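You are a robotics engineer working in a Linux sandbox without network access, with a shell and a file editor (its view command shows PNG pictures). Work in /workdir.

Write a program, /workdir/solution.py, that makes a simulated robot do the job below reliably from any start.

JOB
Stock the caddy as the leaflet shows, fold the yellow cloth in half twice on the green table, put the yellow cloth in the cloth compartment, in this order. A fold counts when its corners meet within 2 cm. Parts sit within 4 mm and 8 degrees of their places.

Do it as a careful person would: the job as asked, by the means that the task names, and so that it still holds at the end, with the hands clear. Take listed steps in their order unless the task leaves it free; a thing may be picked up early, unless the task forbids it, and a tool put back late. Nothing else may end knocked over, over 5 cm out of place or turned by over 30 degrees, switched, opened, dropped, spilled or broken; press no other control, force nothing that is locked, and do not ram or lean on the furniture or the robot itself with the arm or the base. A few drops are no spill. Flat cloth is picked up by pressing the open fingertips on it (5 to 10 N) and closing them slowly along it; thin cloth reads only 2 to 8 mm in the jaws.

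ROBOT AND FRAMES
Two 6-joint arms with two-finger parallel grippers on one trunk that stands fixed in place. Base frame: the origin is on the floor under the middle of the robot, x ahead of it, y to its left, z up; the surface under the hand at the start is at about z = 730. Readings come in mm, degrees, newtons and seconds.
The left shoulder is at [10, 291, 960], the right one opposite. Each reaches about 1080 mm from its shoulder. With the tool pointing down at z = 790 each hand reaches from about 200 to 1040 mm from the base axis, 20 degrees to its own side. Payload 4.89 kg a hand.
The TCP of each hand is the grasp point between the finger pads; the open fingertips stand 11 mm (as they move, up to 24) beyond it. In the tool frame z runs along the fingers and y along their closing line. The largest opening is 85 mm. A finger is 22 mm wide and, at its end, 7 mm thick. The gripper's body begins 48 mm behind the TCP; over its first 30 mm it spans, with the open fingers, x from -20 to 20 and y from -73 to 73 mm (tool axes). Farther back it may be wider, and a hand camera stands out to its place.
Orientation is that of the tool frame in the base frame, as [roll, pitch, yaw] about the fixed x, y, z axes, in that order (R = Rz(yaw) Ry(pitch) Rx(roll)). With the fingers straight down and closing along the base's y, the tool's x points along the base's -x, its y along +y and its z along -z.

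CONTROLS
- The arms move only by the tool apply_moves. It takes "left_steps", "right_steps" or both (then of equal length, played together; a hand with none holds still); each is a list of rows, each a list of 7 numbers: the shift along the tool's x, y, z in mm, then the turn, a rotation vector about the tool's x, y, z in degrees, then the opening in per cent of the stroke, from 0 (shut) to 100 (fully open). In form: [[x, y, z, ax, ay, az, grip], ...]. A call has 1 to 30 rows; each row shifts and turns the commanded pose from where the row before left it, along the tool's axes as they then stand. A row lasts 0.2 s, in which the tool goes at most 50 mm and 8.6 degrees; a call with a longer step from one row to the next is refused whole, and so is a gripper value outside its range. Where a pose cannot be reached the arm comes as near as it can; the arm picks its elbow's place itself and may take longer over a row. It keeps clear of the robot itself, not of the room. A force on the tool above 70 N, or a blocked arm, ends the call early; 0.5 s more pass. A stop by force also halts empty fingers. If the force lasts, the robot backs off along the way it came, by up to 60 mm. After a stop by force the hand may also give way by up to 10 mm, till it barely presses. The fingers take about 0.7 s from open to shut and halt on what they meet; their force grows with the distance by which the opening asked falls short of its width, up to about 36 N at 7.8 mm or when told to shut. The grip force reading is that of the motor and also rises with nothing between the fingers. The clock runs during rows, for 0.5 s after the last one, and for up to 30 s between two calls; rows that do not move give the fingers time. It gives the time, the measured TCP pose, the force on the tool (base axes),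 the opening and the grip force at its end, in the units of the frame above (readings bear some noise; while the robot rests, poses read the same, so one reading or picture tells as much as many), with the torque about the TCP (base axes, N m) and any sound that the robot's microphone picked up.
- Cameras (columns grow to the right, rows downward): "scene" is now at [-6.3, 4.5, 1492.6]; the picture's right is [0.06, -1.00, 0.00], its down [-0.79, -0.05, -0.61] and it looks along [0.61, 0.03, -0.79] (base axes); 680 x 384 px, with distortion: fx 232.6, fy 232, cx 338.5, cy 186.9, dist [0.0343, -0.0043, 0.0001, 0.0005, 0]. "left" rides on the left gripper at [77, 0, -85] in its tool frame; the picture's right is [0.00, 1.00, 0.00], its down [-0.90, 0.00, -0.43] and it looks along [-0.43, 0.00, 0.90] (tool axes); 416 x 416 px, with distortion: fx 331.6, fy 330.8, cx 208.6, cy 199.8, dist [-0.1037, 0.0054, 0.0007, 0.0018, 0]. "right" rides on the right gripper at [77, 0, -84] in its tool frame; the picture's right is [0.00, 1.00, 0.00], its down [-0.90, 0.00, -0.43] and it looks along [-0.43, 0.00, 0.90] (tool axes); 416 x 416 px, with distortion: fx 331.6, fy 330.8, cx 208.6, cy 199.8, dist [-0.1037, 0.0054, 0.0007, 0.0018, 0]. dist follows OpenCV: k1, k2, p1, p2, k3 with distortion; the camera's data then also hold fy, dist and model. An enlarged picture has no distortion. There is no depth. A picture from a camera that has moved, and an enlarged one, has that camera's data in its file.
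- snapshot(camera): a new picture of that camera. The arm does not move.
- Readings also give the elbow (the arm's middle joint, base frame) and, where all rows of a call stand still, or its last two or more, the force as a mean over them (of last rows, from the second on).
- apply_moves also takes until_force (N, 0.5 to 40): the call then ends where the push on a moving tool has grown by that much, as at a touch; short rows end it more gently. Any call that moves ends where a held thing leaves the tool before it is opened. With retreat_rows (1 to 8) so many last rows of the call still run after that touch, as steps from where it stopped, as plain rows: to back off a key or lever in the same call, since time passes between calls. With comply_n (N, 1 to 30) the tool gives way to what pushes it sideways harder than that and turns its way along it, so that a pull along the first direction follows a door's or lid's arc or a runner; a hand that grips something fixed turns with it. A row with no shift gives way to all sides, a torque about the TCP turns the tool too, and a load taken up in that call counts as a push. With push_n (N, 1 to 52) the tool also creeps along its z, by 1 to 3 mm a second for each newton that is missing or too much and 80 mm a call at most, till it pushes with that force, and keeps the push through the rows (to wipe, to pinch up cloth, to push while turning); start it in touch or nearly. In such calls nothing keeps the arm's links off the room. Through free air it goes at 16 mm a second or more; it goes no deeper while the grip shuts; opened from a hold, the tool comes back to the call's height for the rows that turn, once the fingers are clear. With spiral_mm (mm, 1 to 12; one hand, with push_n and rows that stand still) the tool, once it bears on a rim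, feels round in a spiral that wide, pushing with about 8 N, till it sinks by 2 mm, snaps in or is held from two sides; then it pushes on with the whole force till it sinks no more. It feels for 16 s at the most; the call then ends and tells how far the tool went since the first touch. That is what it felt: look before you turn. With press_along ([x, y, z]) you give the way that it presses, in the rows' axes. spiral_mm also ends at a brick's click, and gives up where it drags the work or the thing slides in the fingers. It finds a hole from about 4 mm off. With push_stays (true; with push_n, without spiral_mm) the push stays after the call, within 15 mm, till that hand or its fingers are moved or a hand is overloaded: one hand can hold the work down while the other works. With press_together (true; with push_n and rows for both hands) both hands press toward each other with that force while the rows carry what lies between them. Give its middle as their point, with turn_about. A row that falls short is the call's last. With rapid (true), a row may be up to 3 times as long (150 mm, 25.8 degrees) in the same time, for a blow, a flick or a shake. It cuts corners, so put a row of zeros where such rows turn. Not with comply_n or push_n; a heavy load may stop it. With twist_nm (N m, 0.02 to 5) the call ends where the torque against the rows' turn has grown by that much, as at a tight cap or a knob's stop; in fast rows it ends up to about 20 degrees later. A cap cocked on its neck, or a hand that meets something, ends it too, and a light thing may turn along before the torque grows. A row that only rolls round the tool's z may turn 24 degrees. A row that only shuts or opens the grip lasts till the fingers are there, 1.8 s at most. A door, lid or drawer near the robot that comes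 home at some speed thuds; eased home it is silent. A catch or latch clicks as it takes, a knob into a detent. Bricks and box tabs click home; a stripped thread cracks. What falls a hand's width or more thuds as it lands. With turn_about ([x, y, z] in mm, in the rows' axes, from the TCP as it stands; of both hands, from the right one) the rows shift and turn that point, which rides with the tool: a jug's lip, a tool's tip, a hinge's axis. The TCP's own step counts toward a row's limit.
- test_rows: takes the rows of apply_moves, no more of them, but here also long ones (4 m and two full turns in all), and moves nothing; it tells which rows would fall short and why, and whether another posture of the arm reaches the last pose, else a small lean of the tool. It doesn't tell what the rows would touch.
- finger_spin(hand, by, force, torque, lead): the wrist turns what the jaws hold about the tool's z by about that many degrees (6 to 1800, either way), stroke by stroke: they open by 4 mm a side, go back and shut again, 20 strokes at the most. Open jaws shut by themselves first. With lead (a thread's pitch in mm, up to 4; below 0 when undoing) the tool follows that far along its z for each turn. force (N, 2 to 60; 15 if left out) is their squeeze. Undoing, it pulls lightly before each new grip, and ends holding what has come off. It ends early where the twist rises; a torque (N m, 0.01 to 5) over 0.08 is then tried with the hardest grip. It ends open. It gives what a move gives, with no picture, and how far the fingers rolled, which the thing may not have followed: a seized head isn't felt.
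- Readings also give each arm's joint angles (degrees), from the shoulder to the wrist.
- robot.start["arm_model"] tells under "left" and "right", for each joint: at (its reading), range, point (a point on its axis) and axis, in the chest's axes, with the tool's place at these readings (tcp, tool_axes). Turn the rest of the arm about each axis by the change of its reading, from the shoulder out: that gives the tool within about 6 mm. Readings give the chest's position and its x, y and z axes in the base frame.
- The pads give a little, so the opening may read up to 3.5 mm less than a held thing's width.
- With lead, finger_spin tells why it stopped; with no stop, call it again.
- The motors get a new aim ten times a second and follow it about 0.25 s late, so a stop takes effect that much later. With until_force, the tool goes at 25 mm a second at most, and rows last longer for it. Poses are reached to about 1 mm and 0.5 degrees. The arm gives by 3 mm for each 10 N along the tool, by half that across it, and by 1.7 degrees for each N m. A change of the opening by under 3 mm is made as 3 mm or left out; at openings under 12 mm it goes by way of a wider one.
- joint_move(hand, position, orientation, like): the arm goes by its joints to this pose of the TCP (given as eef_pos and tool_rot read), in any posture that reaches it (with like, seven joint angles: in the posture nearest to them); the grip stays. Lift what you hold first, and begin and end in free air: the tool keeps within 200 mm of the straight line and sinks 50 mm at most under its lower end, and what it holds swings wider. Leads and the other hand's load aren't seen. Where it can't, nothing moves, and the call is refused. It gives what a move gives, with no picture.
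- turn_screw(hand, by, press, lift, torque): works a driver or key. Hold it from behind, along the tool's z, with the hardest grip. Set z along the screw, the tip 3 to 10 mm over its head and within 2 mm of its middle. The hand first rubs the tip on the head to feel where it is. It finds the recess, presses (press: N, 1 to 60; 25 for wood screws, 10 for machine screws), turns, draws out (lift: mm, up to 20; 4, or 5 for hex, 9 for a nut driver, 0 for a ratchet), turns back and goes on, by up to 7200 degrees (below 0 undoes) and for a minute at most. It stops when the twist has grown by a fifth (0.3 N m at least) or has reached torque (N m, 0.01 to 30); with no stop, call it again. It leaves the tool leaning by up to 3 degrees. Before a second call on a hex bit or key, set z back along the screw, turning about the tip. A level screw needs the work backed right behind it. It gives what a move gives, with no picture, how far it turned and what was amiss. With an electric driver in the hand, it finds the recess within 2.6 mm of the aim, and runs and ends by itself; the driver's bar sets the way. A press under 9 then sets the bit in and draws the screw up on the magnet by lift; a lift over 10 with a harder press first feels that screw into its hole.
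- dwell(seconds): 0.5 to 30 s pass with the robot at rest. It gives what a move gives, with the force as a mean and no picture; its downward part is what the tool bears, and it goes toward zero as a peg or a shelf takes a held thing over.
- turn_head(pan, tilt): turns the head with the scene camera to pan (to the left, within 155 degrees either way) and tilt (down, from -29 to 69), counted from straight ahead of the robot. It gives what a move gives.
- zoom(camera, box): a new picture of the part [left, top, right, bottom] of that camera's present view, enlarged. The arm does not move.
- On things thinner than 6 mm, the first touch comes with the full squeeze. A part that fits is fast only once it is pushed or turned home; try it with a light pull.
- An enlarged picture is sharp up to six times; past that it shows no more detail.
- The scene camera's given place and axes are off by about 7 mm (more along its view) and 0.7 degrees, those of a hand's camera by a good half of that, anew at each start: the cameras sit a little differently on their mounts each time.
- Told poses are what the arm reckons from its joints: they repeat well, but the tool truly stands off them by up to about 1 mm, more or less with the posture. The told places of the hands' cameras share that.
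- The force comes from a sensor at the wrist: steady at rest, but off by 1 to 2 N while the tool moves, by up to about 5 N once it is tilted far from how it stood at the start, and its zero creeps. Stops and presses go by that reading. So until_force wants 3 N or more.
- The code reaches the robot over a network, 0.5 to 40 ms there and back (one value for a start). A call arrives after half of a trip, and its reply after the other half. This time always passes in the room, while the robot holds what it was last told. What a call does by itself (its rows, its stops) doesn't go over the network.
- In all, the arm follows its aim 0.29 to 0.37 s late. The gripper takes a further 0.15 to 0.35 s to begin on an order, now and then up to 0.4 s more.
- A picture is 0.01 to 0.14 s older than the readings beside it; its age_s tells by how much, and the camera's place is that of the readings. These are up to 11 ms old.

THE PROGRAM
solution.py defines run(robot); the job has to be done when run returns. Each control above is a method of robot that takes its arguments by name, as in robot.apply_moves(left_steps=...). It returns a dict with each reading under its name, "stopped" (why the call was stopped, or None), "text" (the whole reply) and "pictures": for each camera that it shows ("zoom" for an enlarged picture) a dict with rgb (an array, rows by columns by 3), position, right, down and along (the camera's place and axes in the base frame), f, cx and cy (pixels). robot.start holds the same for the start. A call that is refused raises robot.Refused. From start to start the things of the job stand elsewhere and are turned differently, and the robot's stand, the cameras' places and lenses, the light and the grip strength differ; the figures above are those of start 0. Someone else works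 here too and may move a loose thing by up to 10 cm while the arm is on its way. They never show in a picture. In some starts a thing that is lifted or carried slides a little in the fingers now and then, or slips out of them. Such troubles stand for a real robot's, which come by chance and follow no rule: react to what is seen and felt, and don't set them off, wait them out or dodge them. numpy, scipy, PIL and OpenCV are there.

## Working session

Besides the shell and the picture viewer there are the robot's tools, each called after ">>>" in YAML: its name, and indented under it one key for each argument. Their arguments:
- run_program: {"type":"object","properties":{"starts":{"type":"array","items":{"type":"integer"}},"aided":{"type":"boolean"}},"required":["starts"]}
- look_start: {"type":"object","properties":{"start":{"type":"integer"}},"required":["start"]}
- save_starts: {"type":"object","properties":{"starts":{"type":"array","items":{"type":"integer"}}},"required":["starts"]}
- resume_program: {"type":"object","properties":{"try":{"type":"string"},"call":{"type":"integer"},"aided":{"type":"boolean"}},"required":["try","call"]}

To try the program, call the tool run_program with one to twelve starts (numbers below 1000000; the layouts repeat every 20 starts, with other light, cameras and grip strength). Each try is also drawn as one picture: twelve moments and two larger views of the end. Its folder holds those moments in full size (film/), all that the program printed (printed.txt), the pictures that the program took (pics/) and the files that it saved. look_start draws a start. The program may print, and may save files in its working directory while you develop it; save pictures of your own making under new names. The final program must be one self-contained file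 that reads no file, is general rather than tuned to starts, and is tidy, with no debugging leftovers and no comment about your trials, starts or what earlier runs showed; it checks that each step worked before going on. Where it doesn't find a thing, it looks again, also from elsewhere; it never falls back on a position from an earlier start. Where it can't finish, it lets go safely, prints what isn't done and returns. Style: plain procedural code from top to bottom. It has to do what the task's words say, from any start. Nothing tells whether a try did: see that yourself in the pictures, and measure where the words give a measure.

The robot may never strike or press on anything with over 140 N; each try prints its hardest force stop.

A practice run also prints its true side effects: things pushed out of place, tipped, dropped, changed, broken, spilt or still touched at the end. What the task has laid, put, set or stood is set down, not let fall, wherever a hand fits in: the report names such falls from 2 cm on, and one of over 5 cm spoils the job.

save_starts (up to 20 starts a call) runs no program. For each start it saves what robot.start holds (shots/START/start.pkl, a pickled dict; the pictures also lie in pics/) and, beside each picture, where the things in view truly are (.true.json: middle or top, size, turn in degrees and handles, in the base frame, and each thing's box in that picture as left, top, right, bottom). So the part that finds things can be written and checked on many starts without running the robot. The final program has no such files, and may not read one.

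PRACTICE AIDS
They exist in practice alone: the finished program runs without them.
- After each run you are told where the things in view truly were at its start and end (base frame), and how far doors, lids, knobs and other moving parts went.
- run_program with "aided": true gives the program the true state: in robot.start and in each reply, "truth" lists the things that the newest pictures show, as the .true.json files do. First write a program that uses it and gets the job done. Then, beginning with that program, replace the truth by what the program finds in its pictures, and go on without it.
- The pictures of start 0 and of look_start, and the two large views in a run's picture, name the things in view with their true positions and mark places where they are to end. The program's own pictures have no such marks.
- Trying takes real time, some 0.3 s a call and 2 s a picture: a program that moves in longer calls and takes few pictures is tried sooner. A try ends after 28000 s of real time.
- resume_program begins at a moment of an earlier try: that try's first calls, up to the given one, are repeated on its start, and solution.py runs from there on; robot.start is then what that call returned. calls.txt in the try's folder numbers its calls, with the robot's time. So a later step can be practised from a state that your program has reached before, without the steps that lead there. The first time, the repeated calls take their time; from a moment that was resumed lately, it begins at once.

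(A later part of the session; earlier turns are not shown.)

```bash
cd /workdir; ls; wc -l src/*.py dev/r_flat.py dev/hooks.py dev/chooks.py; cat src/f_cloth.py
```

```text
__pycache__
build.sh
cl.sh
dev
hang.sh
mont.py
pick.py
pics
runs
seq.py
seq2.py
shots
show.sh
show2.sh
solution.py
src
start0
  121 src/a_head.py
  213 src/b_move.py
   74 src/c_see.py
  266 src/d_find.py
  370 src/e_parts.py
  507 src/f_cloth.py
   14 src/z_run.py
   28 dev/r_flat.py
   48 dev/hooks.py
   29 dev/chooks.py
 1670 total


# ---------------------------------------------------------------- seeing the cloth
# A cloth as seen is its outline and the points within it, both in x and y.

def cloth_in(pic, around, half, step, z):
    """The largest yellow patch over the green table within a square, taken to lie at this height."""
    near, right, left = S['table']
    points = flat(around, TABLE + z) + grid(half, step).reshape(int(2 * half / step) + 1, -1, 3)
    pixels = project(pic, points)
    tint = sample(pic['rgb'][..., 0].astype(np.float32) - pic['rgb'][..., 2], pixels)
    mask = ((sample(coloured(pic, 'yellow'), pixels) > 0.5) & (tint > 0.45 * cv2.dilate(tint, np.ones((7, 7)))) &
            (points[..., 0] > near - 60) & (points[..., 1] > right) & (points[..., 1] < left)).astype(np.uint8)
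    contour = max(cv2.findContours(mask, cv2.RETR_EXTERNAL, cv2.CHAIN_APPROX_NONE)[0], key=cv2.contourArea, default=None)
    if contour is None or cv2.contourArea(contour) * step ** 2 < 5000:
        return None
    filled = cv2.fillPoly(np.zeros_like(mask), [contour], 1)
    return points[contour[:, 0, 1], contour[:, 0, 0], :2], points[filled > 0][:, :2]


def cloth_from_head():
    for hand in HANDS:
        park(hand)
    for pan, tilt in ((10, 52), (35, 48), (-20, 48)):
        call('turn_head', pan=pan, tilt=tilt)
        cloth = cloth_in(head_picture(), (S['table'][0] + 300, np.mean(S['table'][1:])), 600, 4, 10)
        if cloth:
            return cloth[1].mean(0)
    raise RuntimeError("the yellow cloth wasn't found")


def look_down(point, distance):
    """The left hand's picture from above a point, with the right arm out of the way."""
    poses = [view(flat(point, TABLE), down(0, lean), distance) for lean in range(-12, 40, 6)]
    pose = next((pose for pose in poses if reachable('left', *pose)), poses[-1])
    raised = {hand: (lifted(hand, 190), S['aim'][hand][1]) for hand in HANDS}
    goals = {'left': pose, 'right': (np.array([min(point[0], 600), point[1] - 330, TABLE + 260]), down())}
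    ways = {hand: route(hand, raised[hand], goals[hand]) for hand in HANDS}
    if not move({hand: [raised[hand], ways[hand][0], (*goals[hand], 85)] for hand in HANDS}, wait=1):
        go('right', *goals['right'])
        go('left', *pose, 85, wait=1)
    return snapshot('left')


def look_at_cloth(around=None, z=2):
    """The whole cloth as seen from above."""
    for attempt in range(6):
        around = cloth_from_head() if around is None else around
        pic = look_down(around, 490 + 30 * attempt)
        cloth = cloth_in(pic, around, 330, 1, z)
        if cloth:
            u, v = project(pic, np.insert(cloth[0], 2, TABLE + z, axis=1)).T
            clear_of_fingers = (v < 252) | (abs(u - pic['cx']) < 108)
            if clear_of_fingers.all() and min(u.min(), v.min()) > 5 and max(u.max(), v.max()) < 410:
                return cloth
        around = cloth and (cloth[0].min(0) + cloth[0].max(0)) / 2
    raise RuntimeError("the yellow cloth wasn't seen whole")


def openness(cloth):
    return len(cloth[1]) / CLOTH ** 2


def wedge(cloth, point, reach):
    """The direction in which the cloth lies from a point of its outline, and the angle that it fills there."""
    offsets = cloth[1][abs(cloth[1][:, 0] - point[0]) < reach] - point
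    offsets = offsets[np.hypot(*offsets.T) < reach]
    return unit(offsets.mean(0)), 360 * len(offsets) / (np.pi * reach ** 2)


def bluntness(cloth, point):
    """How much blunter than a cloth's corner the outline is at a point."""
    return (max(0, wedge(cloth, point, 16)[1] - 106) + max(0, wedge(cloth, point, 40)[1] - 100)) / 20


def square_corner(cloth, tip, along):
    """Whether a tip is a flat corner with one of its edges in this direction."""
    inward, angle = wedge(cloth, tip, 45)
    return 78 < angle < 108 and 0.55 < inward @ along < 0.83


def tips(cloth):
    """The points where the outline juts out."""
    outline, found = cloth[0], []
    bends = cv2.approxPolyDP(outline.astype(np.float32)[:, None], 4, True)[:, 0].astype(float)
    for point in sorted(bends, key=lambda point: wedge(cloth, point, 40)[1]):
        inward, angle = wedge(cloth, point, 40)
        if angle < 155 and all(norm(point - other) > 22 for other in found):
            close = outline[np.hypot(*(outline - point).T) < 14]
            found.append(close[np.argmin(close @ inward)])
    return found


def corners_of(cloth, turned=0):
    """Where the sides of a four-sided cloth meet that lies turned by about this much: near right, far right,
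    far left and near left."""
    angle = turned + wrap(cv2.minAreaRect(cloth[0].astype(np.float32))[2] - turned, 90)
    ends, lines = [cloth[0][np.argmax(cloth[0] @ way(angle + a))] for a in (-135, -45, 45, 135)], []
    for a, b in zip(ends, ends[1:] + ends[:1]):
        length = max(norm(b - a), 1)
        share, off = ((cloth[0] - a) @ way(heading(b - a) + square) / length for square in (0, 90))
        side = (abs(share - 0.5) < 0.4) & (abs(off) < 0.2)
        slope, start = np.polyfit(share[side], off[side], 1) if side.sum() > 20 else (0, 0)
        normal = way(heading(b - a) + 90 + np.degrees(slope))
        lines.append([*normal, normal @ (a + start * length * normal)])
    return np.array([np.linalg.lstsq(pair[:, :2], pair[:, 2], rcond=None)[0] for pair in np.stack([np.roll(lines, 1, 0), lines], 1)])


def sides_of(corners):
    """The lengths of the right, the far, the left and the near side."""
    return np.hypot(*(corners - np.roll(corners, -1, 0)).T)


def missing(cloth, corners):
    """By how much the outline falls short of each corner."""
    return np.array([((corner - cloth[0]) @ unit(corner - corners.mean(0))).min() for corner in corners])


def four_sided(cloth):
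    corners = corners_of(cloth)
    return openness(cloth) > 0.68 and 185 < sides_of(corners).min() and sides_of(corners).max() < 300


# ---------------------------------------------------------------- handling the cloth

def work_area():
    """The middle of the free place beside the caddy."""
    wall = in_caddy(grid(1, 2) * [*CADDY_HALF, 0])[:, 1].max()
    return np.array([S['table'][0] + 170, wall + 200])


def fingertips_at(spot, z, R, opening=0):
    """The hand's pose that brings the lowest edge of the fingertips to a height over a spot of the table."""
    edge = -11 * np.sign(R[2, 0]) * min(1, abs(R[2, 0]) / 0.1)
    return flat(spot, TABLE + z) - R @ [edge, 0, finger_length(opening)], R


def stretched_to(hand, spot, z, R):
    """The same for shut fingers, which lean away from the shoulder as far as the arm's reach needs."""
    for angle in range(0, 46, 3):
        A = tipped(spot - shoulder(hand)[:2], angle) @ R
        p = flat(spot, TABLE + z) - A[:, 2] * finger_length(0)
        if stretch_and_roll(hand, p, A)[0] < 798:
            break
    return p, A


def fingertips(hand):
    p, R = S['aim'][hand]
    return p + R[:, 2] * finger_length(0)


def leans_for(hand, spot, yaw, opening):
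    """The leans with which a hand can press both fingertips on a spot, the least first."""
    points, leans = hand_points(opening), []
    for lean in (0, 12, -12, 22, -22, 32, -32):
        poses = [fingertips_at(spot, z, down(yaw, lean), opening) for z in (0, 60)]
        if all(reachable(hand, *pose) for pose in poses) and clearance(poses[0][0] + points @ poses[0][1].T) > 10:
            leans.append(lean)
    return leans


def press(spots, newtons, floor=0):
    """Set each hand's fingertips on its spot, on a floor of this height, with about this force."""
    free = {hand: force(hand)[2] for hand in spots}
    depths = {hand: newtons / 3.3 - 1.3 - floor for hand in spots}
    for hand in spots:
        S['aim'][hand] = (measured(hand)[0], S['aim'][hand][1])
    for attempt in range(5):
        move({hand: [fingertips_at(spot, -depths[hand], S['aim'][hand][1], width(hand))] for hand, spot in spots.items()},
             step=10, wait=1)
        lack = {hand: newtons - force(hand)[2] + free[hand] for hand in spots}
        if max(map(abs, lack.values())) < 2:
            break
        depths = {hand: depths[hand] + lack[hand] / 3.3 for hand in spots}


def slide_fingers(shifts, first, last, rise, pace=6):
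    """Open or shut the fingers along the table while each hand moves by its shift, then raise the hands.
    They ease off where they are nearly shut."""
    openings = [*np.linspace(first, max(last, 12), int(abs(last - first) / pace) + 1)[1:], last, last, last]
    ways = {}
    for hand, shift in shifts.items():
        p, R = S['aim'][hand]
        ways[hand] = [(p + flat(shift) * (opening - first) / (last - first) + UP * np.interp(opening, (12, 24), (2, 0)) -
                       0.85 * (finger_length(opening) - finger_length(first)) * R[:, 2], R, opening) for opening in openings]
        ways[hand].append((ways[hand][-1][0] + UP * rise,))
    move(ways)


def approach(hand, spot, R, opening):
    """The stations that bring the fingertips just over a spot."""
    above = stretched_to(hand, spot, 140, R)
    return [route(hand, S['aim'][hand], above)[0], (*above, opening)] + [fingertips_at(spot, z, R, opening) for z in (60, 20)]


def pinch(grips, opening, newtons=6, pace=6, floor=0):
    """Pinch up the cloth, shifting the hands while the fingers shut. Tells whether every hand holds cloth."""
    if not move({hand: approach(hand, *grip[:2], opening) for hand, grip in grips.items()}, wait=1):
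        return False
    press({hand: grip[0] for hand, grip in grips.items()}, newtons, floor)
    slide_fingers({hand: grip[2] for hand, grip in grips.items()}, opening, 0, 8, pace)
    return all(width(hand) > 0.9 for hand in grips)


def let_go(hands):
    """Open the hands and raise them. If they are in the air, they first lower the cloth onto the free table."""
    held = np.mean([fingertips(hand) for hand in hands], 0)
    if held[2] > TABLE + 40:
        shift = flat(work_area()) - flat(held)
        move({hand: [(lifted(hand, 190),), (lifted(hand, 190) + shift,),
                     (shifted(hand, shift + UP * (TABLE + 25 - fingertips(hand)[2])),)] for hand in hands})
    move({hand: [(None, None, 42), (None,), (None,), (None,), (lifted(hand, 90),)] for hand in hands})


def line_held():
    """The line between both hands' fingertips: each hand's rotation against it, its span, middle and heading."""
    left, right = (fingertips(hand)[:2] for hand in HANDS)
    angle = 90 + wrap(heading(left - right) - 90)
    return {hand: spin(-angle) @ S['aim'][hand][1] for hand in HANDS}, norm(left - right), (left + right) / 2, angle


def holding_at(holds, span, centre, z, angle=90, tilt=np.eye(3)):
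    """The poses of both hands that bring the held line's middle to a place and height, at this heading."""
    return {hand: stretched_to(hand, centre + SIDE[hand] * span / 2 * way(angle), z, tilt @ spin(angle) @ R)
            for hand, R in holds.items()}


def carry_cloth(stations, **options):
    """Take the hands through the stations. Tells whether they got there and still hold the cloth."""
    done = move({hand: [station[hand] for station in stations] for hand in stations[0]}, **options)
    return done and all(width(hand) > 0.9 for hand in stations[0])


def unpinch(spots, ahead, wipe, floor=0):
    """Let the ridges go and draw them flat: one finger stays behind each, while the other slides ahead."""
    move({hand: [(shifted(hand, UP * 4 - 6 * flat(ahead)), None, 32), (None,), (None,)] for hand in spots})
    if wipe:
        press({hand: spot - 6 * ahead for hand, spot in spots.items()}, 6, floor)
        slide_fingers({hand: 25 * ahead for hand in spots}, 32, 82, 90, 8)
    else:
        move({hand: [(lifted(hand, 120),)] for hand in spots})


# ---------------------------------------------------------------- spreading the cloth

def drag_out(cloth, used):
    """Hang the cloth from a tip and lay it down along the table, which brings out its corners.
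    Gives the place where that tip comes to lie."""
    centre, start, end = cloth[1].mean(0), work_area() + [30, 380], work_area() + [30, -100]

    def merit(tip):
        return norm(tip - centre) / 40 - bluntness(cloth, tip) - 3 * any(norm(tip - spot) < 60 for spot in used)

    choices = [(tip, wedge(cloth, tip, 30)[0]) for tip in sorted(tips(cloth), key=merit, reverse=True)]
    for tip, inward in choices + [(centre, way(0)), (centre, way(90))]:
        spot = tip + 22 * inward
        for twist in (0, 45):
            flips = sorted((0, -180), key=lambda flip: abs(wrap(heading(inward) + twist + flip) - 90 - twist - flip))
            options = [(flip, lean) for flip in flips for lean in leans_for('left', spot, heading(inward) + twist + flip, 38)]
            if not options:
                continue
            flip, lean = options[0]
            yaw, R = heading(inward) + twist + flip, down(90 + twist + flip)
            if pinch({'left': (spot, down(yaw, lean), (0, 0))}, 38, pace=40):
                raised = stretched_to('left', spot, 200, down(yaw))
                drag = ((start - [0, 100], 345), (end + [0, 55], 30), (end, 10))
                if move({'left': [raised] + route('left', raised, stretched_to('left', start, 390, R))}, wait=1):
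                    move({'left': [stretched_to('left', place, z, R) for place, z in drag]}, step=35)
                let_go(['left'])
                return [end - [0, 20]]
            let_go(['left'])
    raise RuntimeError("the yellow cloth couldn't be picked up")


def lay_ends(direction):
    """Where the held edge begins and ends its way, toward the far side (1) or toward the robot (-1)."""
    near, y = S['table'][0], work_area()[1] + 10
    far = min(near + 370, shoulder('right')[0] + np.sqrt(1040 ** 2 - (y - 120 - shoulder('right')[1]) ** 2))
    return [np.array([x, y]) for x in ((near - 30, min(near + 295, far - 65)) if direction > 0 else (far, near + 62))]


def tip_grips(hand, spot, yaws, angle, direction):
    """The ways in which a hand can pinch a spot at about these yaws and follow the held line from its heading
    to the end of its way: the effort, the rotation and the arm's line, the easiest first."""
    goal, grips = lay_ends(direction)[1] + [0, SIDE[hand] * 125], []
    for yaw in (facing + flip for facing in yaws for flip in (0, 180)):
        final = yaw + 90 - angle
        poses = [stretched_to(hand, place, z, down(a)) for place, z, a in ((spot, 100, yaw), (goal, 100, final), (goal, 8, final))]
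        rolls = [stretch_and_roll(hand, *pose)[1] for pose in poses]
        if max(map(abs, rolls)) < 150 and np.ptp(rolls) < 150 and clearance(poses[2][0] + hand_points(44) @ poses[2][1].T) > 10:
            for lean in leans_for(hand, spot, yaw, 44):
                effort = abs(lean) / 40 + abs(wrap(yaw - yaws[0], 180)) / 40 + 0.2 * (way(final)[1] > 0)
                grips.append((effort, down(yaw, lean), arm_line(hand, *fingertips_at(spot, 0, down(yaw, lean)))))
    return sorted(grips, key=lambda grip: grip[0])


def upright(holds):
    return {hand: down(heading(R[:, 1]) - 90) for hand, R in holds.items()}


def hanging_up(holds, span, centre, angle, direction):
    """The stations that lift the held line and bring it square to the start of its way."""
    start = lay_ends(direction)[0]
    return [holding_at(A, span - 3, centre + share * (start - centre), z, angle + share * (90 - angle))
            for share, z, A in ((0, 110, holds), (0.5, 230, holds), (1, 275, upright(holds)))]


def plan_edge(cloth, ends, insets):
    """How both hands can pinch an edge near its ends, the left one first: the effort, the grips and the direction
    of laying. Given an inset, a ridge is drawn up that far from the end; else the tip is squeezed from its sides."""
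    along = unit(ends[0] - ends[1])
    angle = 90 + wrap(heading(along) - 90)
    if abs(angle - 90) > 110:
        return None
    direction = -1 if (cloth[1].mean(0) - ends[0]) @ way(angle - 90) > 0 else 1
    spots, shifts, options = [], [], []
    for hand, end, inset in zip(HANDS, ends, insets):
        other = -SIDE[hand] * along
        if inset:
            spot, shift, yaws = end + inset * other + 44 * direction * way(angle + 90), 0 * other, [angle]
        else:
            inward = wedge(cloth, end, 45)[0]
            spot, shift, yaws = end + 26 * inward, 10 * other, heading(inward) + np.array([0, 25, -25])
        spots.append(spot)
        shifts.append(shift)
        options.append(tip_grips(hand, spot, yaws, angle, direction))
    pairs = [(a, b) for a in options[0] for b in options[1] if lines_apart(a[2], b[2])]
    for pair in sorted(pairs, key=lambda pair: pair[0][0] + pair[1][0])[:12]:
        grips = {hand: (spot, grip[1], shift) for hand, spot, grip, shift in zip(HANDS, spots, pair, shifts)}
        holds = {hand: spin(-angle) @ grip[1] for hand, grip in grips.items()}
        lift = hanging_up(holds, norm(spots[0] - spots[1]) - 20, np.mean(spots, 0), angle, direction)
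        if ways_apart({hand: approach(hand, *grips[hand][:2], 42) + [station[hand] for station in lift] for hand in HANDS}):
            return pair[0][0] + pair[1][0] + abs(angle - 90) / 200, grips, direction
    return None


def sides_to_hold(cloth, used):
    """The sides of a nearly open cloth, each with its drawbacks, its ends and how far from these to pinch it."""
    corners = corners_of(cloth)
    cuts = missing(cloth, corners)
    held = np.array([any(norm(corner - spot) < 85 for spot in used) for corner in corners])
    for pair in ([i, (i + step) % 4] for i in range(4) for step in (1, -1)):
        short = max(0, 264 - norm(corners[pair[0]] - corners[pair[1]]))
        yield short / 15 + np.maximum(0, cuts[pair] - 5).sum() / 20 + 1.2 * held[pair].sum(), corners[pair], np.clip(2 * cuts[pair] + 14, 30, 60)


def tips_to_hold(cloth, used):
    """The same for the pairs of tips that may be neighbouring corners. They are never the two that were held last."""
    points = tips(cloth)
    blunt = [bluntness(cloth, point) for point in points]
    held = [int(np.argmin([norm(point - spot) for point in points])) for spot in used if points]
    for i, j in ((i, j) for i, a in enumerate(points) for j, b in enumerate(points) if 180 < norm(a - b) < 335):
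        length, along = norm(points[i] - points[j]), unit(points[j] - points[i])
        across = (cloth[0] - points[i]) @ way(heading(along) + 90)
        overhang = -(across * np.sign(across.mean())).min()
        cost = blunt[i] + blunt[j] + max(0, 266 - length) / 20 + max(0, length - 280) / 25 + max(0, overhang - 10) / 12
        if len(held) != 1:
            cost += (0, 0.6, np.inf)[sum(any(norm(points[k] - spot) < 70 for spot in used) for k in (i, j))]
        elif held[0] in (i, j):
            cost += 2 * (length > max(290, np.hypot(*(cloth[0] - points[held[0]]).T).max() - 10)) - blunt[held[0]]
        else:
            cost += 3
        yield cost, (points[i], points[j]), [30 * square_corner(cloth, points[k], toward) for k, toward in ((i, along), (j, -along))]


def best_edge(cloth, used):
    """The grips and the direction with which the cloth is best hung up and laid down anew, or None."""
    best = (8 if len(used) == 1 or openness(cloth) > 0.48 else 3, None)
    edges = sides_to_hold(cloth, used) if four_sided(cloth) else tips_to_hold(cloth, used)
    for cost, ends, insets in sorted(edges, key=lambda edge: edge[0]):
        plan = cost < best[0] and plan_edge(cloth, ends, insets)
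        if plan and cost + plan[0] < best[0]:
            best = (cost + plan[0], plan[1:])
    return best[1]


def pinch_tips(grips, direction):
    """Pinch up two tips. A hand that slides off a stiff corner tries again across the edge between them."""
    if not pinch(grips, 42, 7, 8) and max(map(width, HANDS)) > 20:
        return False
    angle = line_held()[3]
    for hand, other in (HANDS, HANDS[::-1]):
        spot, arm = grips[hand][0], arm_line(other, *S['aim'][other])
        options = tip_grips(hand, spot, [angle], angle, direction) if width(hand) <= 0.9 else []
        options = [R for _, R, line in options if lines_apart(line, arm) and R[:, 1] @ grips[hand][1][:, 1] > -0.1]
        if options:
            go(hand, lifted(hand, 50), opening=44)
            pinch({hand: (spot + 20 * direction * way(angle + 90), options[0], (0, 0))}, 44, 7, 8)
    return all(0.9 < width(hand) < 20 for hand in HANDS)


def setting_down(hand, spot, R):
    """The rotation nearest to this one with which a hand can press both fingertips on a spot."""
    yaw = heading(R[:, 1]) - 90
    leans = leans_for(hand, spot, yaw, 44)
    return down(yaw, leans[0]) if leans else stretched_to(hand, spot, 0, R)[1]


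def stretch_edge(grips, direction):
    """Hang the cloth from an edge, draw that taut and lay the cloth down. Gives the places where it was held."""
    start, end = lay_ends(direction)
    ahead, places = np.array([direction, 0.0]), [grips[hand][0] for hand in HANDS]
    ridges = not all(np.any(grip[2]) for grip in grips.values())
    end = end if ridges else end + 25 * ahead
    if pinch_tips(grips, direction):
        holds, span, centre, angle = line_held()
        if carry_cloth(hanging_up(holds, span, centre, angle, direction), wait=1):
            move({hand: [(shifted(hand, [0, SIDE[hand] * max(8, 155 - span / 2), 0]),)] for hand in HANDS}, step=4, until_force=3)
            holds, span = upright(holds), line_held()[1] - 5
            spots = {hand: end + [0, SIDE[hand] * span / 2] for hand in HANDS}
            turned = {hand: setting_down(hand, spots[hand], spin(90) @ holds[hand]) for hand in HANDS}
            laying = [holding_at(holds, span, start + x * ahead, z) for x, z in ((28, 242), (85, 200))]
            laying += [{hand: fingertips_at(spots[hand] + x * ahead, z, turned[hand]) for hand in HANDS}
                       for x, z in (((-30, 40), (0, 30), (-8, 14), (-18, 4)) if ridges else ((-30, 22), (0, 4)))]
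            if carry_cloth(laying, step=30):
                unpinch({hand: spot - 18 * ahead for hand, spot in spots.items()}, ahead, ridges and S['wipe'])
                return list(spots.values())
        places = [fingertips(hand)[:2] for hand in HANDS]
    let_go(HANDS)
    return places


def middle_line(cloth, used):
    """The right and the left end of the middle line of a cloth that lies flat, but for a pleat where it was held.
    None if it doesn't."""
    corners = corners_of(cloth)
    sides = sides_of(corners)
    if len(used) < 2 or not four_sided(cloth) or missing(cloth, corners).max() > 7 or sides[1::2].min() < 260 or sides.min() < 215:
        return None
    near, far = corners[[0, 3]], corners[[1, 2]]
    free, held = (near, far) if np.mean(used, 0)[0] > corners[:, 0].mean() else (far, near)
    return [a + unit(b - a) * max(norm(b - a), CLOTH - 3) / 2 for a, b in zip(free, held)]


def spread(cloth):
    """Work the cloth until it lies flat, and give the ends of its middle line."""
    used, best, idle = [], 0, 0
    for attempt in range(30):
        best, idle = max(best, openness(cloth)), 0 if openness(cloth) > best + 0.04 else idle + 1
        plan = idle < 3 + 3 * (best > 0.75) and best_edge(cloth, used)
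        if plan:
            used = stretch_edge(*plan)
        else:
            used, best = drag_out(cloth, used), 0
        cloth = look_at_cloth(work_area())
        line = middle_line(cloth, used)
        if line:
            return line
    raise RuntimeError("the yellow cloth didn't come to lie flat")


# ---------------------------------------------------------------- folding the cloth and putting it away

def facing(hand, spots, angle, close):
    """The rotation with which a hand holds a ridge of this heading at its own end of it, at each of these spots.
    Where the hands are close together, the right one leans aside, with its camera outward."""
    aside = close and hand == 'right'
    for lean in range(28 if aside else 0, 41, 6):
        R = down(angle, lean) if aside else down(angle - 180, lean * SIDE[hand])
        if all(reachable(hand, *fingertips_at(spot, 0, R)) for spot in spots):
            break
    return R


def fold(line, opening, end, final):
    """Lift the cloth by its middle line and lay it down doubled, with the crease toward the robot.
    end and final are where the crease is to lie and its heading."""
    along, close = unit(line[1] - line[0]), norm(line[1] - line[0]) < 200
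    spots = {'left': line[1] - (26 if close else 16) * along, 'right': line[0] + (8 if close else 16) * along}
    if not pinch({hand: (spot, facing(hand, [spot], heading(along), close), (0, 0)) for hand, spot in spots.items()}, opening, 9):
        return let_go(HANDS)
    holds, span, centre, angle = line_held()
    length, ahead = CLOTH / 2 - opening / 2 - 1, way(final + 90)
    path = [(1, length + 26, 0), (0.72, length - 14, 0), (0.22, 38, 21), (0, 12, 35)]
    stations = [holding_at(holds, span - 3, end - share * (length + 47) * ahead, z, final, tipped(-ahead, lean))
                for share, z, lean in path]
    if not (carry_cloth([holding_at(holds, span - 3, centre, 150, angle), stations[0]], step=30, wait=2) and
            carry_cloth(stations[1:], step=S['pace'], wait=1)):
        return let_go(HANDS)
    off = flat(ahead) * (opening / 2 + 14)
    move({hand: [(shifted(hand, UP * 4), None, 16), (None,), (None,), (shifted(hand, off + UP * 24),),
                 (shifted(hand, off + UP * 120),)] for hand in HANDS}, step=20)


def shift_folded(quarter, kind, goal, final, floor):
    """Take the folded cloth by a ridge beside its crease and lay it down with its middle at the goal."""
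    corners = corners_of(quarter)
    along = unit(corners[3] - corners[0])
    inward, ahead = way(heading(along) - 90), way(final + 90)
    inset, opening, shift = {'plow': (17, 44, 22), 'top': (32, 44, 0), 'flap': (50, 52, 0)}[kind]
    line = [corners[a] + inset * unit(corners[b] - corners[a]) for a, b in ((0, 1), (3, 2))]
    spots = {'left': line[1] - 26 * along, 'right': line[0] + 8 * along}
    length = sides_of(corners)[::2].mean() - inset - opening / 2
    end = goal - 9 * way(final) + (length - 66) * ahead
    ends = {hand: end + SIDE[hand] * 50 * way(final) for hand in HANDS}
    grips = {hand: (spot, facing(hand, [spot, ends[hand]], heading(along), True), shift * inward) for hand, spot in spots.items()}
    if not pinch(grips, opening, 9, floor=3):
        return let_go(HANDS)
    holds, span, centre, angle = line_held()
    path = [(length + 32, length + 36), (0.72 * (length + 32), length - 8), (24, 32), (0, 26 if kind == 'flap' else 9)] + [(8, 16), (18, 9)] * (kind == 'flap')
    stations = [holding_at(holds, span - 3, end - back * ahead, floor + z, final) for back, z in path]
    lift = [holding_at(holds, span - 3, centre + 30 * inward, 70, angle), holding_at(holds, span - 3, centre + 70 * inward, 150, angle),
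            holding_at(holds, span - 3, end - path[0][0] * ahead, 150, final)]
    if not (carry_cloth(lift + stations[:1], step=30, wait=2) and carry_cloth(stations[1:], step=S['pace'], wait=1)):
        return let_go(HANDS)
    unpinch({hand: end - 18 * ahead + SIDE[hand] * span / 2 * way(final) for hand in HANDS}, ahead, kind == 'flap', floor + 4)
```

```bash
cd /workdir; cat src/a_head.py src/b_move.py
```

```text
"""Stock the caddy, fold the yellow cloth in half twice and lay it in the cloth compartment.

Lengths are in mm and angles in degrees. A pose is a position and a rotation matrix in the base frame.
"""
from functools import cache

import cv2
import numpy as np
from scipy.ndimage import map_coordinates
from scipy.optimize import least_squares
from scipy.spatial.transform import Rotation

TABLE = 730.0
UP = np.array([0.0, 0.0, 1.0])
HANDS = ('left', 'right')
SIDE = {'left': 1, 'right': -1}
CAMERA = np.array([77.0, 0.0, -85.0])
PARKED = {'left': (430, 480, 1050), 'right': (400, -640, 1050)}

# The parts, in the leaflet's order. shape: convex pieces from the foot up, each a colour and (height, radius) pairs.
# place: the holder's middle and the height of its rim, in the caddy's frame. rim: the rim's radius.
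# hold: the fingertips' height on the part. width: what the jaws close on.
PARTS = {
    'dusting brush': dict(
        shape=[('brown', [(0, 12.4), (35, 12.4), (39, 10.5)]), (None, [(39, 9.8), (49, 9.8)]),
               ('dark', [(49, 9.8), (70.5, 13), (74.5, 9.7)])],
        place=(-54.1, -59.6, 27.8), rim=15.2, hold=26, width=26),
    'screen cleaner': dict(
        shape=[('blue', [(0, 15), (54, 15), (62, 13), (68, 9)]), ('white', [(65, 10), (87.5, 10), (88.5, 9)])],
        place=(-54.1, 0.2, 27.8), rim=17.7, hold=36, width=30),
    'contact spray can': dict(
        shape=[('red', [(0, 17.5), (63, 17.5)]), (None, [(63, 17.5), (74, 15.8)]),
               ('red', [(73, 15.8), (93, 15.8), (95, 14.3)])],
        place=(-54.1, 60.0, 27.8), rim=20.1, hold=46, width=35),
    'fuse pack': dict(
        shape=[('yellow', [(0, 1), (29, 1)])],
        place=(-116.7, -2.8, 17.6), rim=0, hold=15, width=22),
    'tape roll': dict(
        shape=[('orange', [(0, 26), (18.4, 26)])],
        place=(-117.0, 54.5, 23.0), rim=0, hold=6, width=52),
    'heat paste': dict(
        shape=[('grey', [(0, 14), (36, 14)]), ('white', [(36, 14), (37, 14)])],
        place=(-130.8, -44.6, 19.7), rim=16.5, hold=18, width=28),
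    'solder dispenser': dict(
        shape=[('green', [(0, 9.7), (51, 9.7)]), ('dark', [(51, 10.3), (59, 10.3), (61, 7)])],
        place=(-100.0, -70.2, 23.8), rim=12.5, hold=32, width=21),
}
JAW_ROOM = 11.0
FUSE_HALF = (24.7, 10.7)
CADDY_HALF = (155.0, 93.0)
CADDY_FLOOR = 6.0
COMPARTMENT = np.array([66.0, 0.0, CADDY_FLOOR])
CLOTH = 274.0

# Ranges of greenness, warmth and lightness (see tones).
COLOURS = {
    'table': ((0.11, 0.30), (-0.12, 0.12), (-1.5, 0.9)),
    'grey': ((-0.08, 0.09), (0.02, 0.38), (-1.5, 1.5)),
    'red': ((-1.0, -0.11), (0.25, 2.5), (-2.0, 1.5)),
    'orange': ((-0.14, 0.16), (0.5, 2.5), (-1.2, 1.5)),
    'yellow': ((0.15, 1.0), (0.45, 2.5), (-1.3, 1.5)),
    'brown': ((-0.03, 0.18), (0.42, 1.05), (-1.3, 0.15)),
    'blue': ((-0.1, 0.25), (-2.0, -0.25), (-2.0, 1.0)),
    'green': ((0.27, 1.0), (-0.3, 0.25), (-1.8, -0.1)),
    'white': ((-0.07, 0.10), (0.08, 0.38), (-0.2, 1.5)),
    'dark': ((-0.08, 0.11), (0.0, 0.40), (-2.2, -0.2)),
}

S = {}  # the robot, its last readings and what is known of the table


# ---------------------------------------------------------------- geometry

def norm(v):
    return float(np.linalg.norm(v))


def unit(v):
    return np.asarray(v, float) / (norm(v) + 1e-12)


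def heading(v):
    return float(np.degrees(np.arctan2(v[1], v[0])))


def way(angle):
    return np.array([np.cos(np.radians(angle)), np.sin(np.radians(angle))])


def wrap(angle, period=360):
    return (angle + period / 2) % period - period / 2


def flat(xy, z=0.0):
    return np.array([xy[0], xy[1], z], float)


def turn(vector):
    return Rotation.from_rotvec(np.radians(vector)).as_matrix()


def spin(angle):
    return turn([0, 0, angle])


def down(yaw=0.0, lean=0.0):
    """Fingers down with the camera behind them; yaw and lean turn and tip them ahead."""
    return spin(yaw) @ np.diag([-1.0, 1.0, -1.0]) @ turn([0, -lean, 0])


def tipped(direction, angle):
    """The rotation that leans downward fingers toward a level direction."""
    d = unit(direction)
    return turn(angle * np.array([d[1], -d[0], 0]))


def grid(half, step):
    """Level shifts on a square grid."""
    ticks = np.arange(-half, half + step / 2, step)
    return np.stack(np.meshgrid(ticks, ticks, [0.0], indexing='ij'), -1).reshape(-1, 3)


# ---------------------------------------------------------------- the arms

def shoulder(hand):
    return np.array([60.0, 420.0 * SIDE[hand], 960.0])


def wrist(hand, p, R):
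    """The wrist's middle seen from the shoulder, the normal of the arm's plane and the axis that bends the wrist."""
    centre = p - 242 * R[:, 2] - shoulder(hand)
    swing = heading(centre) + SIDE[hand] * np.degrees(np.arcsin(min(1.0, 134 / norm(centre[:2]))))
    normal = flat(way(swing + 90))
    return centre, normal, unit(np.cross(R[:, 2], normal))


def stretch_and_roll(hand, p, R):
    """How far the arm has to stretch for a pose, and the angle of its last joint."""
    centre, normal, axis = wrist(hand, p, R)
    span = centre - 100 * axis
    roll = np.degrees(np.arctan2(-R[:, 0] @ np.cross(axis, R[:, 2]), -R[:, 0] @ axis))
    return norm(span - normal * (span @ normal)), SIDE[hand] * roll


def reachable(hand, p, R):
    stretch, roll = stretch_and_roll(hand, p, R)
    return stretch < 803 and abs(roll) < 160


def arm_line(hand, p, R):
    """Points along the arm from the elbow to the gripper's body."""
    centre, normal, axis = wrist(hand, p, R)
    bend = centre - 100 * axis
    forearm = bend + SIDE[hand] * 127 * normal
    span = forearm - normal * (forearm @ normal)
    length = min(norm(span), 816)
    along = (length ** 2 + 425 ** 2 - 392 ** 2) / (2 * length)
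    elbow = along * unit(span) + np.sqrt(max(0, 425 ** 2 - along ** 2)) * np.cross(unit(span), normal)
    joints = [elbow, forearm, bend, centre, centre + 142 * R[:, 2]]
    return shoulder(hand) + np.vstack([np.linspace(a, b, 8) for a, b in zip(joints, joints[1:])])


def lines_apart(one, other):
    """Whether the two arms, given by their lines, have room beside each other."""
    return np.linalg.norm(one[:, None] - other, axis=2).min() > 135


def finger_length(opening):
    """How far the fingertips stand beyond the TCP."""
    return np.sqrt(57.15 ** 2 - (opening / 2 - 4.9) ** 2) - 32.9


@cache
def hand_points(opening):
    """Points all over the fingers, the gripper, the camera and the wrist, in the tool frame."""
    tip, jaw = finger_length(opening), opening / 2
    boxes = [((-11, 11), (jaw, jaw + 8), (tip - 20, tip)), ((-11, 11), (jaw, jaw + 14), (tip - 40, tip - 20)),
             ((-14, 14), (jaw, jaw + 28), (-48, tip - 40)), ((-20, 20), (0, max(jaw + 31, 62)), (-78, -48)),
             ((-38, 38), (0, 50), (-150, -78)), ((50, 102), (0, 23), (-115, -74)), ((-45, 45), (0, 45), (-290, -150))]
    half = np.vstack([np.stack(np.meshgrid(*[np.linspace(a, b, int((b - a) / 14) + 2) for a, b in box]), -1).reshape(-1, 3)
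                      for box in boxes])
    return np.vstack([half, half * [1, -1, 1]])


def box_gap(local, half):
    beyond = abs(local) - half
    return (np.linalg.norm(np.maximum(beyond, 0), axis=1) + np.minimum(beyond.max(1), 0)).min()


def clearance(points, but=None):
    """The least distance from the points to the caddy, the leaflet and the parts."""
    foot, angle = S['leaflet']
    gaps = [box_gap((points - in_caddy([0, 0, 12])) @ spin(S['caddy'][2]), (*CADDY_HALF, 12)),
            box_gap((points - foot) @ spin(angle) @ turn([0, 20, 0]) - [70, 0, 141], (76, 216, 147))]
    for name, pose in S['parts'].items():
        if name != but:
            local = (points - middle(name, pose)) @ pose[1]
            if name == 'fuse pack':
                gaps.append(box_gap(local, (*FUSE_HALF, height(name) / 2)))
            else:
                gaps.append(box_gap(np.c_[np.hypot(local[:, 0], local[:, 1]), local[:, 2]], (radius(name), height(name) / 2)))
    return min(gaps)


def call(control, **arguments):
    reply = getattr(S['robot'], control)(**arguments)
    if 'left_eef_pos' in reply:
        S['reply'] = reply
    return reply


def width(hand):
    return S['reply'][hand + '_width']


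def force(hand):
    return np.array(S['reply'][hand + '_ft_force'], float)


def measured(hand):
    angles = S['reply'][hand + '_tool_rot']
    return np.array(S['reply'][hand + '_eef_pos'], float), Rotation.from_euler('xyz', angles, degrees=True).as_matrix()


def move(ways, step=45, wait=0, **options):
    """Move hands together along straight lines. ways gives each hand's stations (position, rotation, opening),
    where None or nothing keeps a value. Tells whether the move ran to its end."""
    aims = {hand: S['aim'][hand] for hand in ways}
    rows = {hand: [] for hand in ways}
    for stations in zip(*ways.values()):
        legs, count = {}, 1
        for hand, station in zip(ways, stations):
            p, R, opening = (*station, None, None)[:3]
            p0, R0 = aims[hand]
            aims[hand] = (p0 if p is None else np.array(p, float), R0 if R is None else R)
            if opening is not None:
                S['grip'][hand] = float(np.clip(opening / 0.85, 0, 100))
            legs[hand] = (R0, aims[hand][0] - p0, Rotation.from_matrix(R0.T @ aims[hand][1]).as_rotvec(degrees=True))
            count = max(count, int(np.ceil(norm(legs[hand][1]) / step)), int(np.ceil(norm(legs[hand][2]) / 8)))
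        for hand, (R0, shift, rotation) in legs.items():
            rows[hand] += [[*(shift @ R0 @ turn(rotation * i / count) / count).tolist(), *(rotation / count).tolist(),
                            S['grip'][hand]] for i in range(count)]
    for hand in ways:
        rows[hand] += [[0, 0, 0, 0, 0, 0, S['grip'][hand]]] * wait
    for first in range(0, len(rows[hand]), 30):
        steps = {hand + '_steps': rows[hand][first:first + 30] for hand in ways}
        if call('apply_moves', **steps, **options)['stopped']:
            break
    misses = {hand: norm(measured(hand)[0] - aims[hand][0]) for hand in ways}
    for hand in ways:
        exact = not S['reply']['stopped'] and 'push_n' not in options and misses[hand] < 8
        S['aim'][hand] = aims[hand] if exact else measured(hand)
    return not S['reply']['stopped'] and max(misses.values()) < 25


def go(hand, p=None, R=None, opening=None, **options):
    return move({hand: [(p, R, opening)]}, **options)


def shifted(hand, shift):
    return S['aim'][hand][0] + shift


def lifted(hand, z):
    """The hand's position, raised to a height over the table if it is lower."""
    return shifted(hand, UP * max(0.0, TABLE + z - S['aim'][hand][0][2]))


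def route(hand, start, goal):
    """Stations from one pose to another that turn the last joint through its middle, not against its stop."""
    first, last = (stretch_and_roll(hand, *pose)[1] for pose in (start, goal))
    if abs(last - first) < 140:
        return [goal]
    return [((start[0] + goal[0]) / 2, goal[1] @ spin(SIDE[hand] * (last - first) / 2)), goal]


def along_route(stations):
    """Poses on the way through the stations."""
    for (p0, R0), (p1, R1) in zip(stations, stations[1:]):
        rotation = Rotation.from_matrix(R0.T @ R1).as_rotvec(degrees=True)
        for share in np.linspace(0, 1, int(norm(p1 - p0) / 25 + norm(rotation) / 20) + 2):
            yield p0 + share * (p1 - p0), R0 @ turn(share * rotation)


def ways_apart(ways):
    """Whether both arms have room beside each other as they go through their stations together."""
    for share in np.arange(0.25, len(ways['left']), 0.25):
        lines = []
        for hand in HANDS:
            (p0, R0), (p1, R1) = (station[:2] for station in ([S['aim'][hand]] + ways[hand])[int(share):int(share) + 2])
            rotation = Rotation.from_matrix(R0.T @ R1).as_rotvec(degrees=True)
            lines.append(arm_line(hand, p0 + share % 1 * (p1 - p0), R0 @ turn(share % 1 * rotation)))
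        if not lines_apart(*lines):
            return False
    return True


def travel(hand, p, R, opening=None, then=()):
    """Take an empty hand to a pose over the things on the table, and on through further stations."""
    points = hand_points(85)
    for z in (150, 220, 290, 360):
        first = (lifted(hand, z), S['aim'][hand][1])
        stations = [first] + route(hand, first, (p + UP * max(0, TABLE + z - p[2]), R))
        if 'leaflet' not in S or min(clearance(q + points @ A.T) for q, A in along_route(stations)) > 8:
            break
    stations = [first] + [(q, A, opening) for q, A in stations[1:] + [(p, R)]]
    return move({hand: stations + list(then)}, wait=1)


def park(hand):
    travel(hand, np.array(PARKED[hand], float), down())


def view(point, R, distance):
    """The pose from which a hand's camera sees a point a little above the picture's middle."""
    return point - R @ (CAMERA + distance * np.array([-0.27, 0, 0.963])), R


def snapshot(hand):
    return remounted(call('snapshot', camera=hand)['pictures'][hand], S['mount'][hand])


def head_picture(point=None, size=0):
    """The head's whole picture, or an enlarged one that spans about this size around a point."""
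    if point is None:
        pic = S['wide'] = call('snapshot', camera='scene')['pictures']['scene']
    else:
        wide = S['wide']
        u, v = project(wide, point - S['head shift'])
        half = size / 2 * wide['f'] / ((point - wide['position']) @ wide['along'])
        box = np.clip([u - 1.77 * half, v - half, u + 1.77 * half, v + half], 0, wide['rgb'].shape[1::-1] * 2)
        pic = call('zoom', camera='scene', box=[int(edge) for edge in box])['pictures']['zoom']
    return dict(pic, position=pic['position'] + S['head shift'])
```

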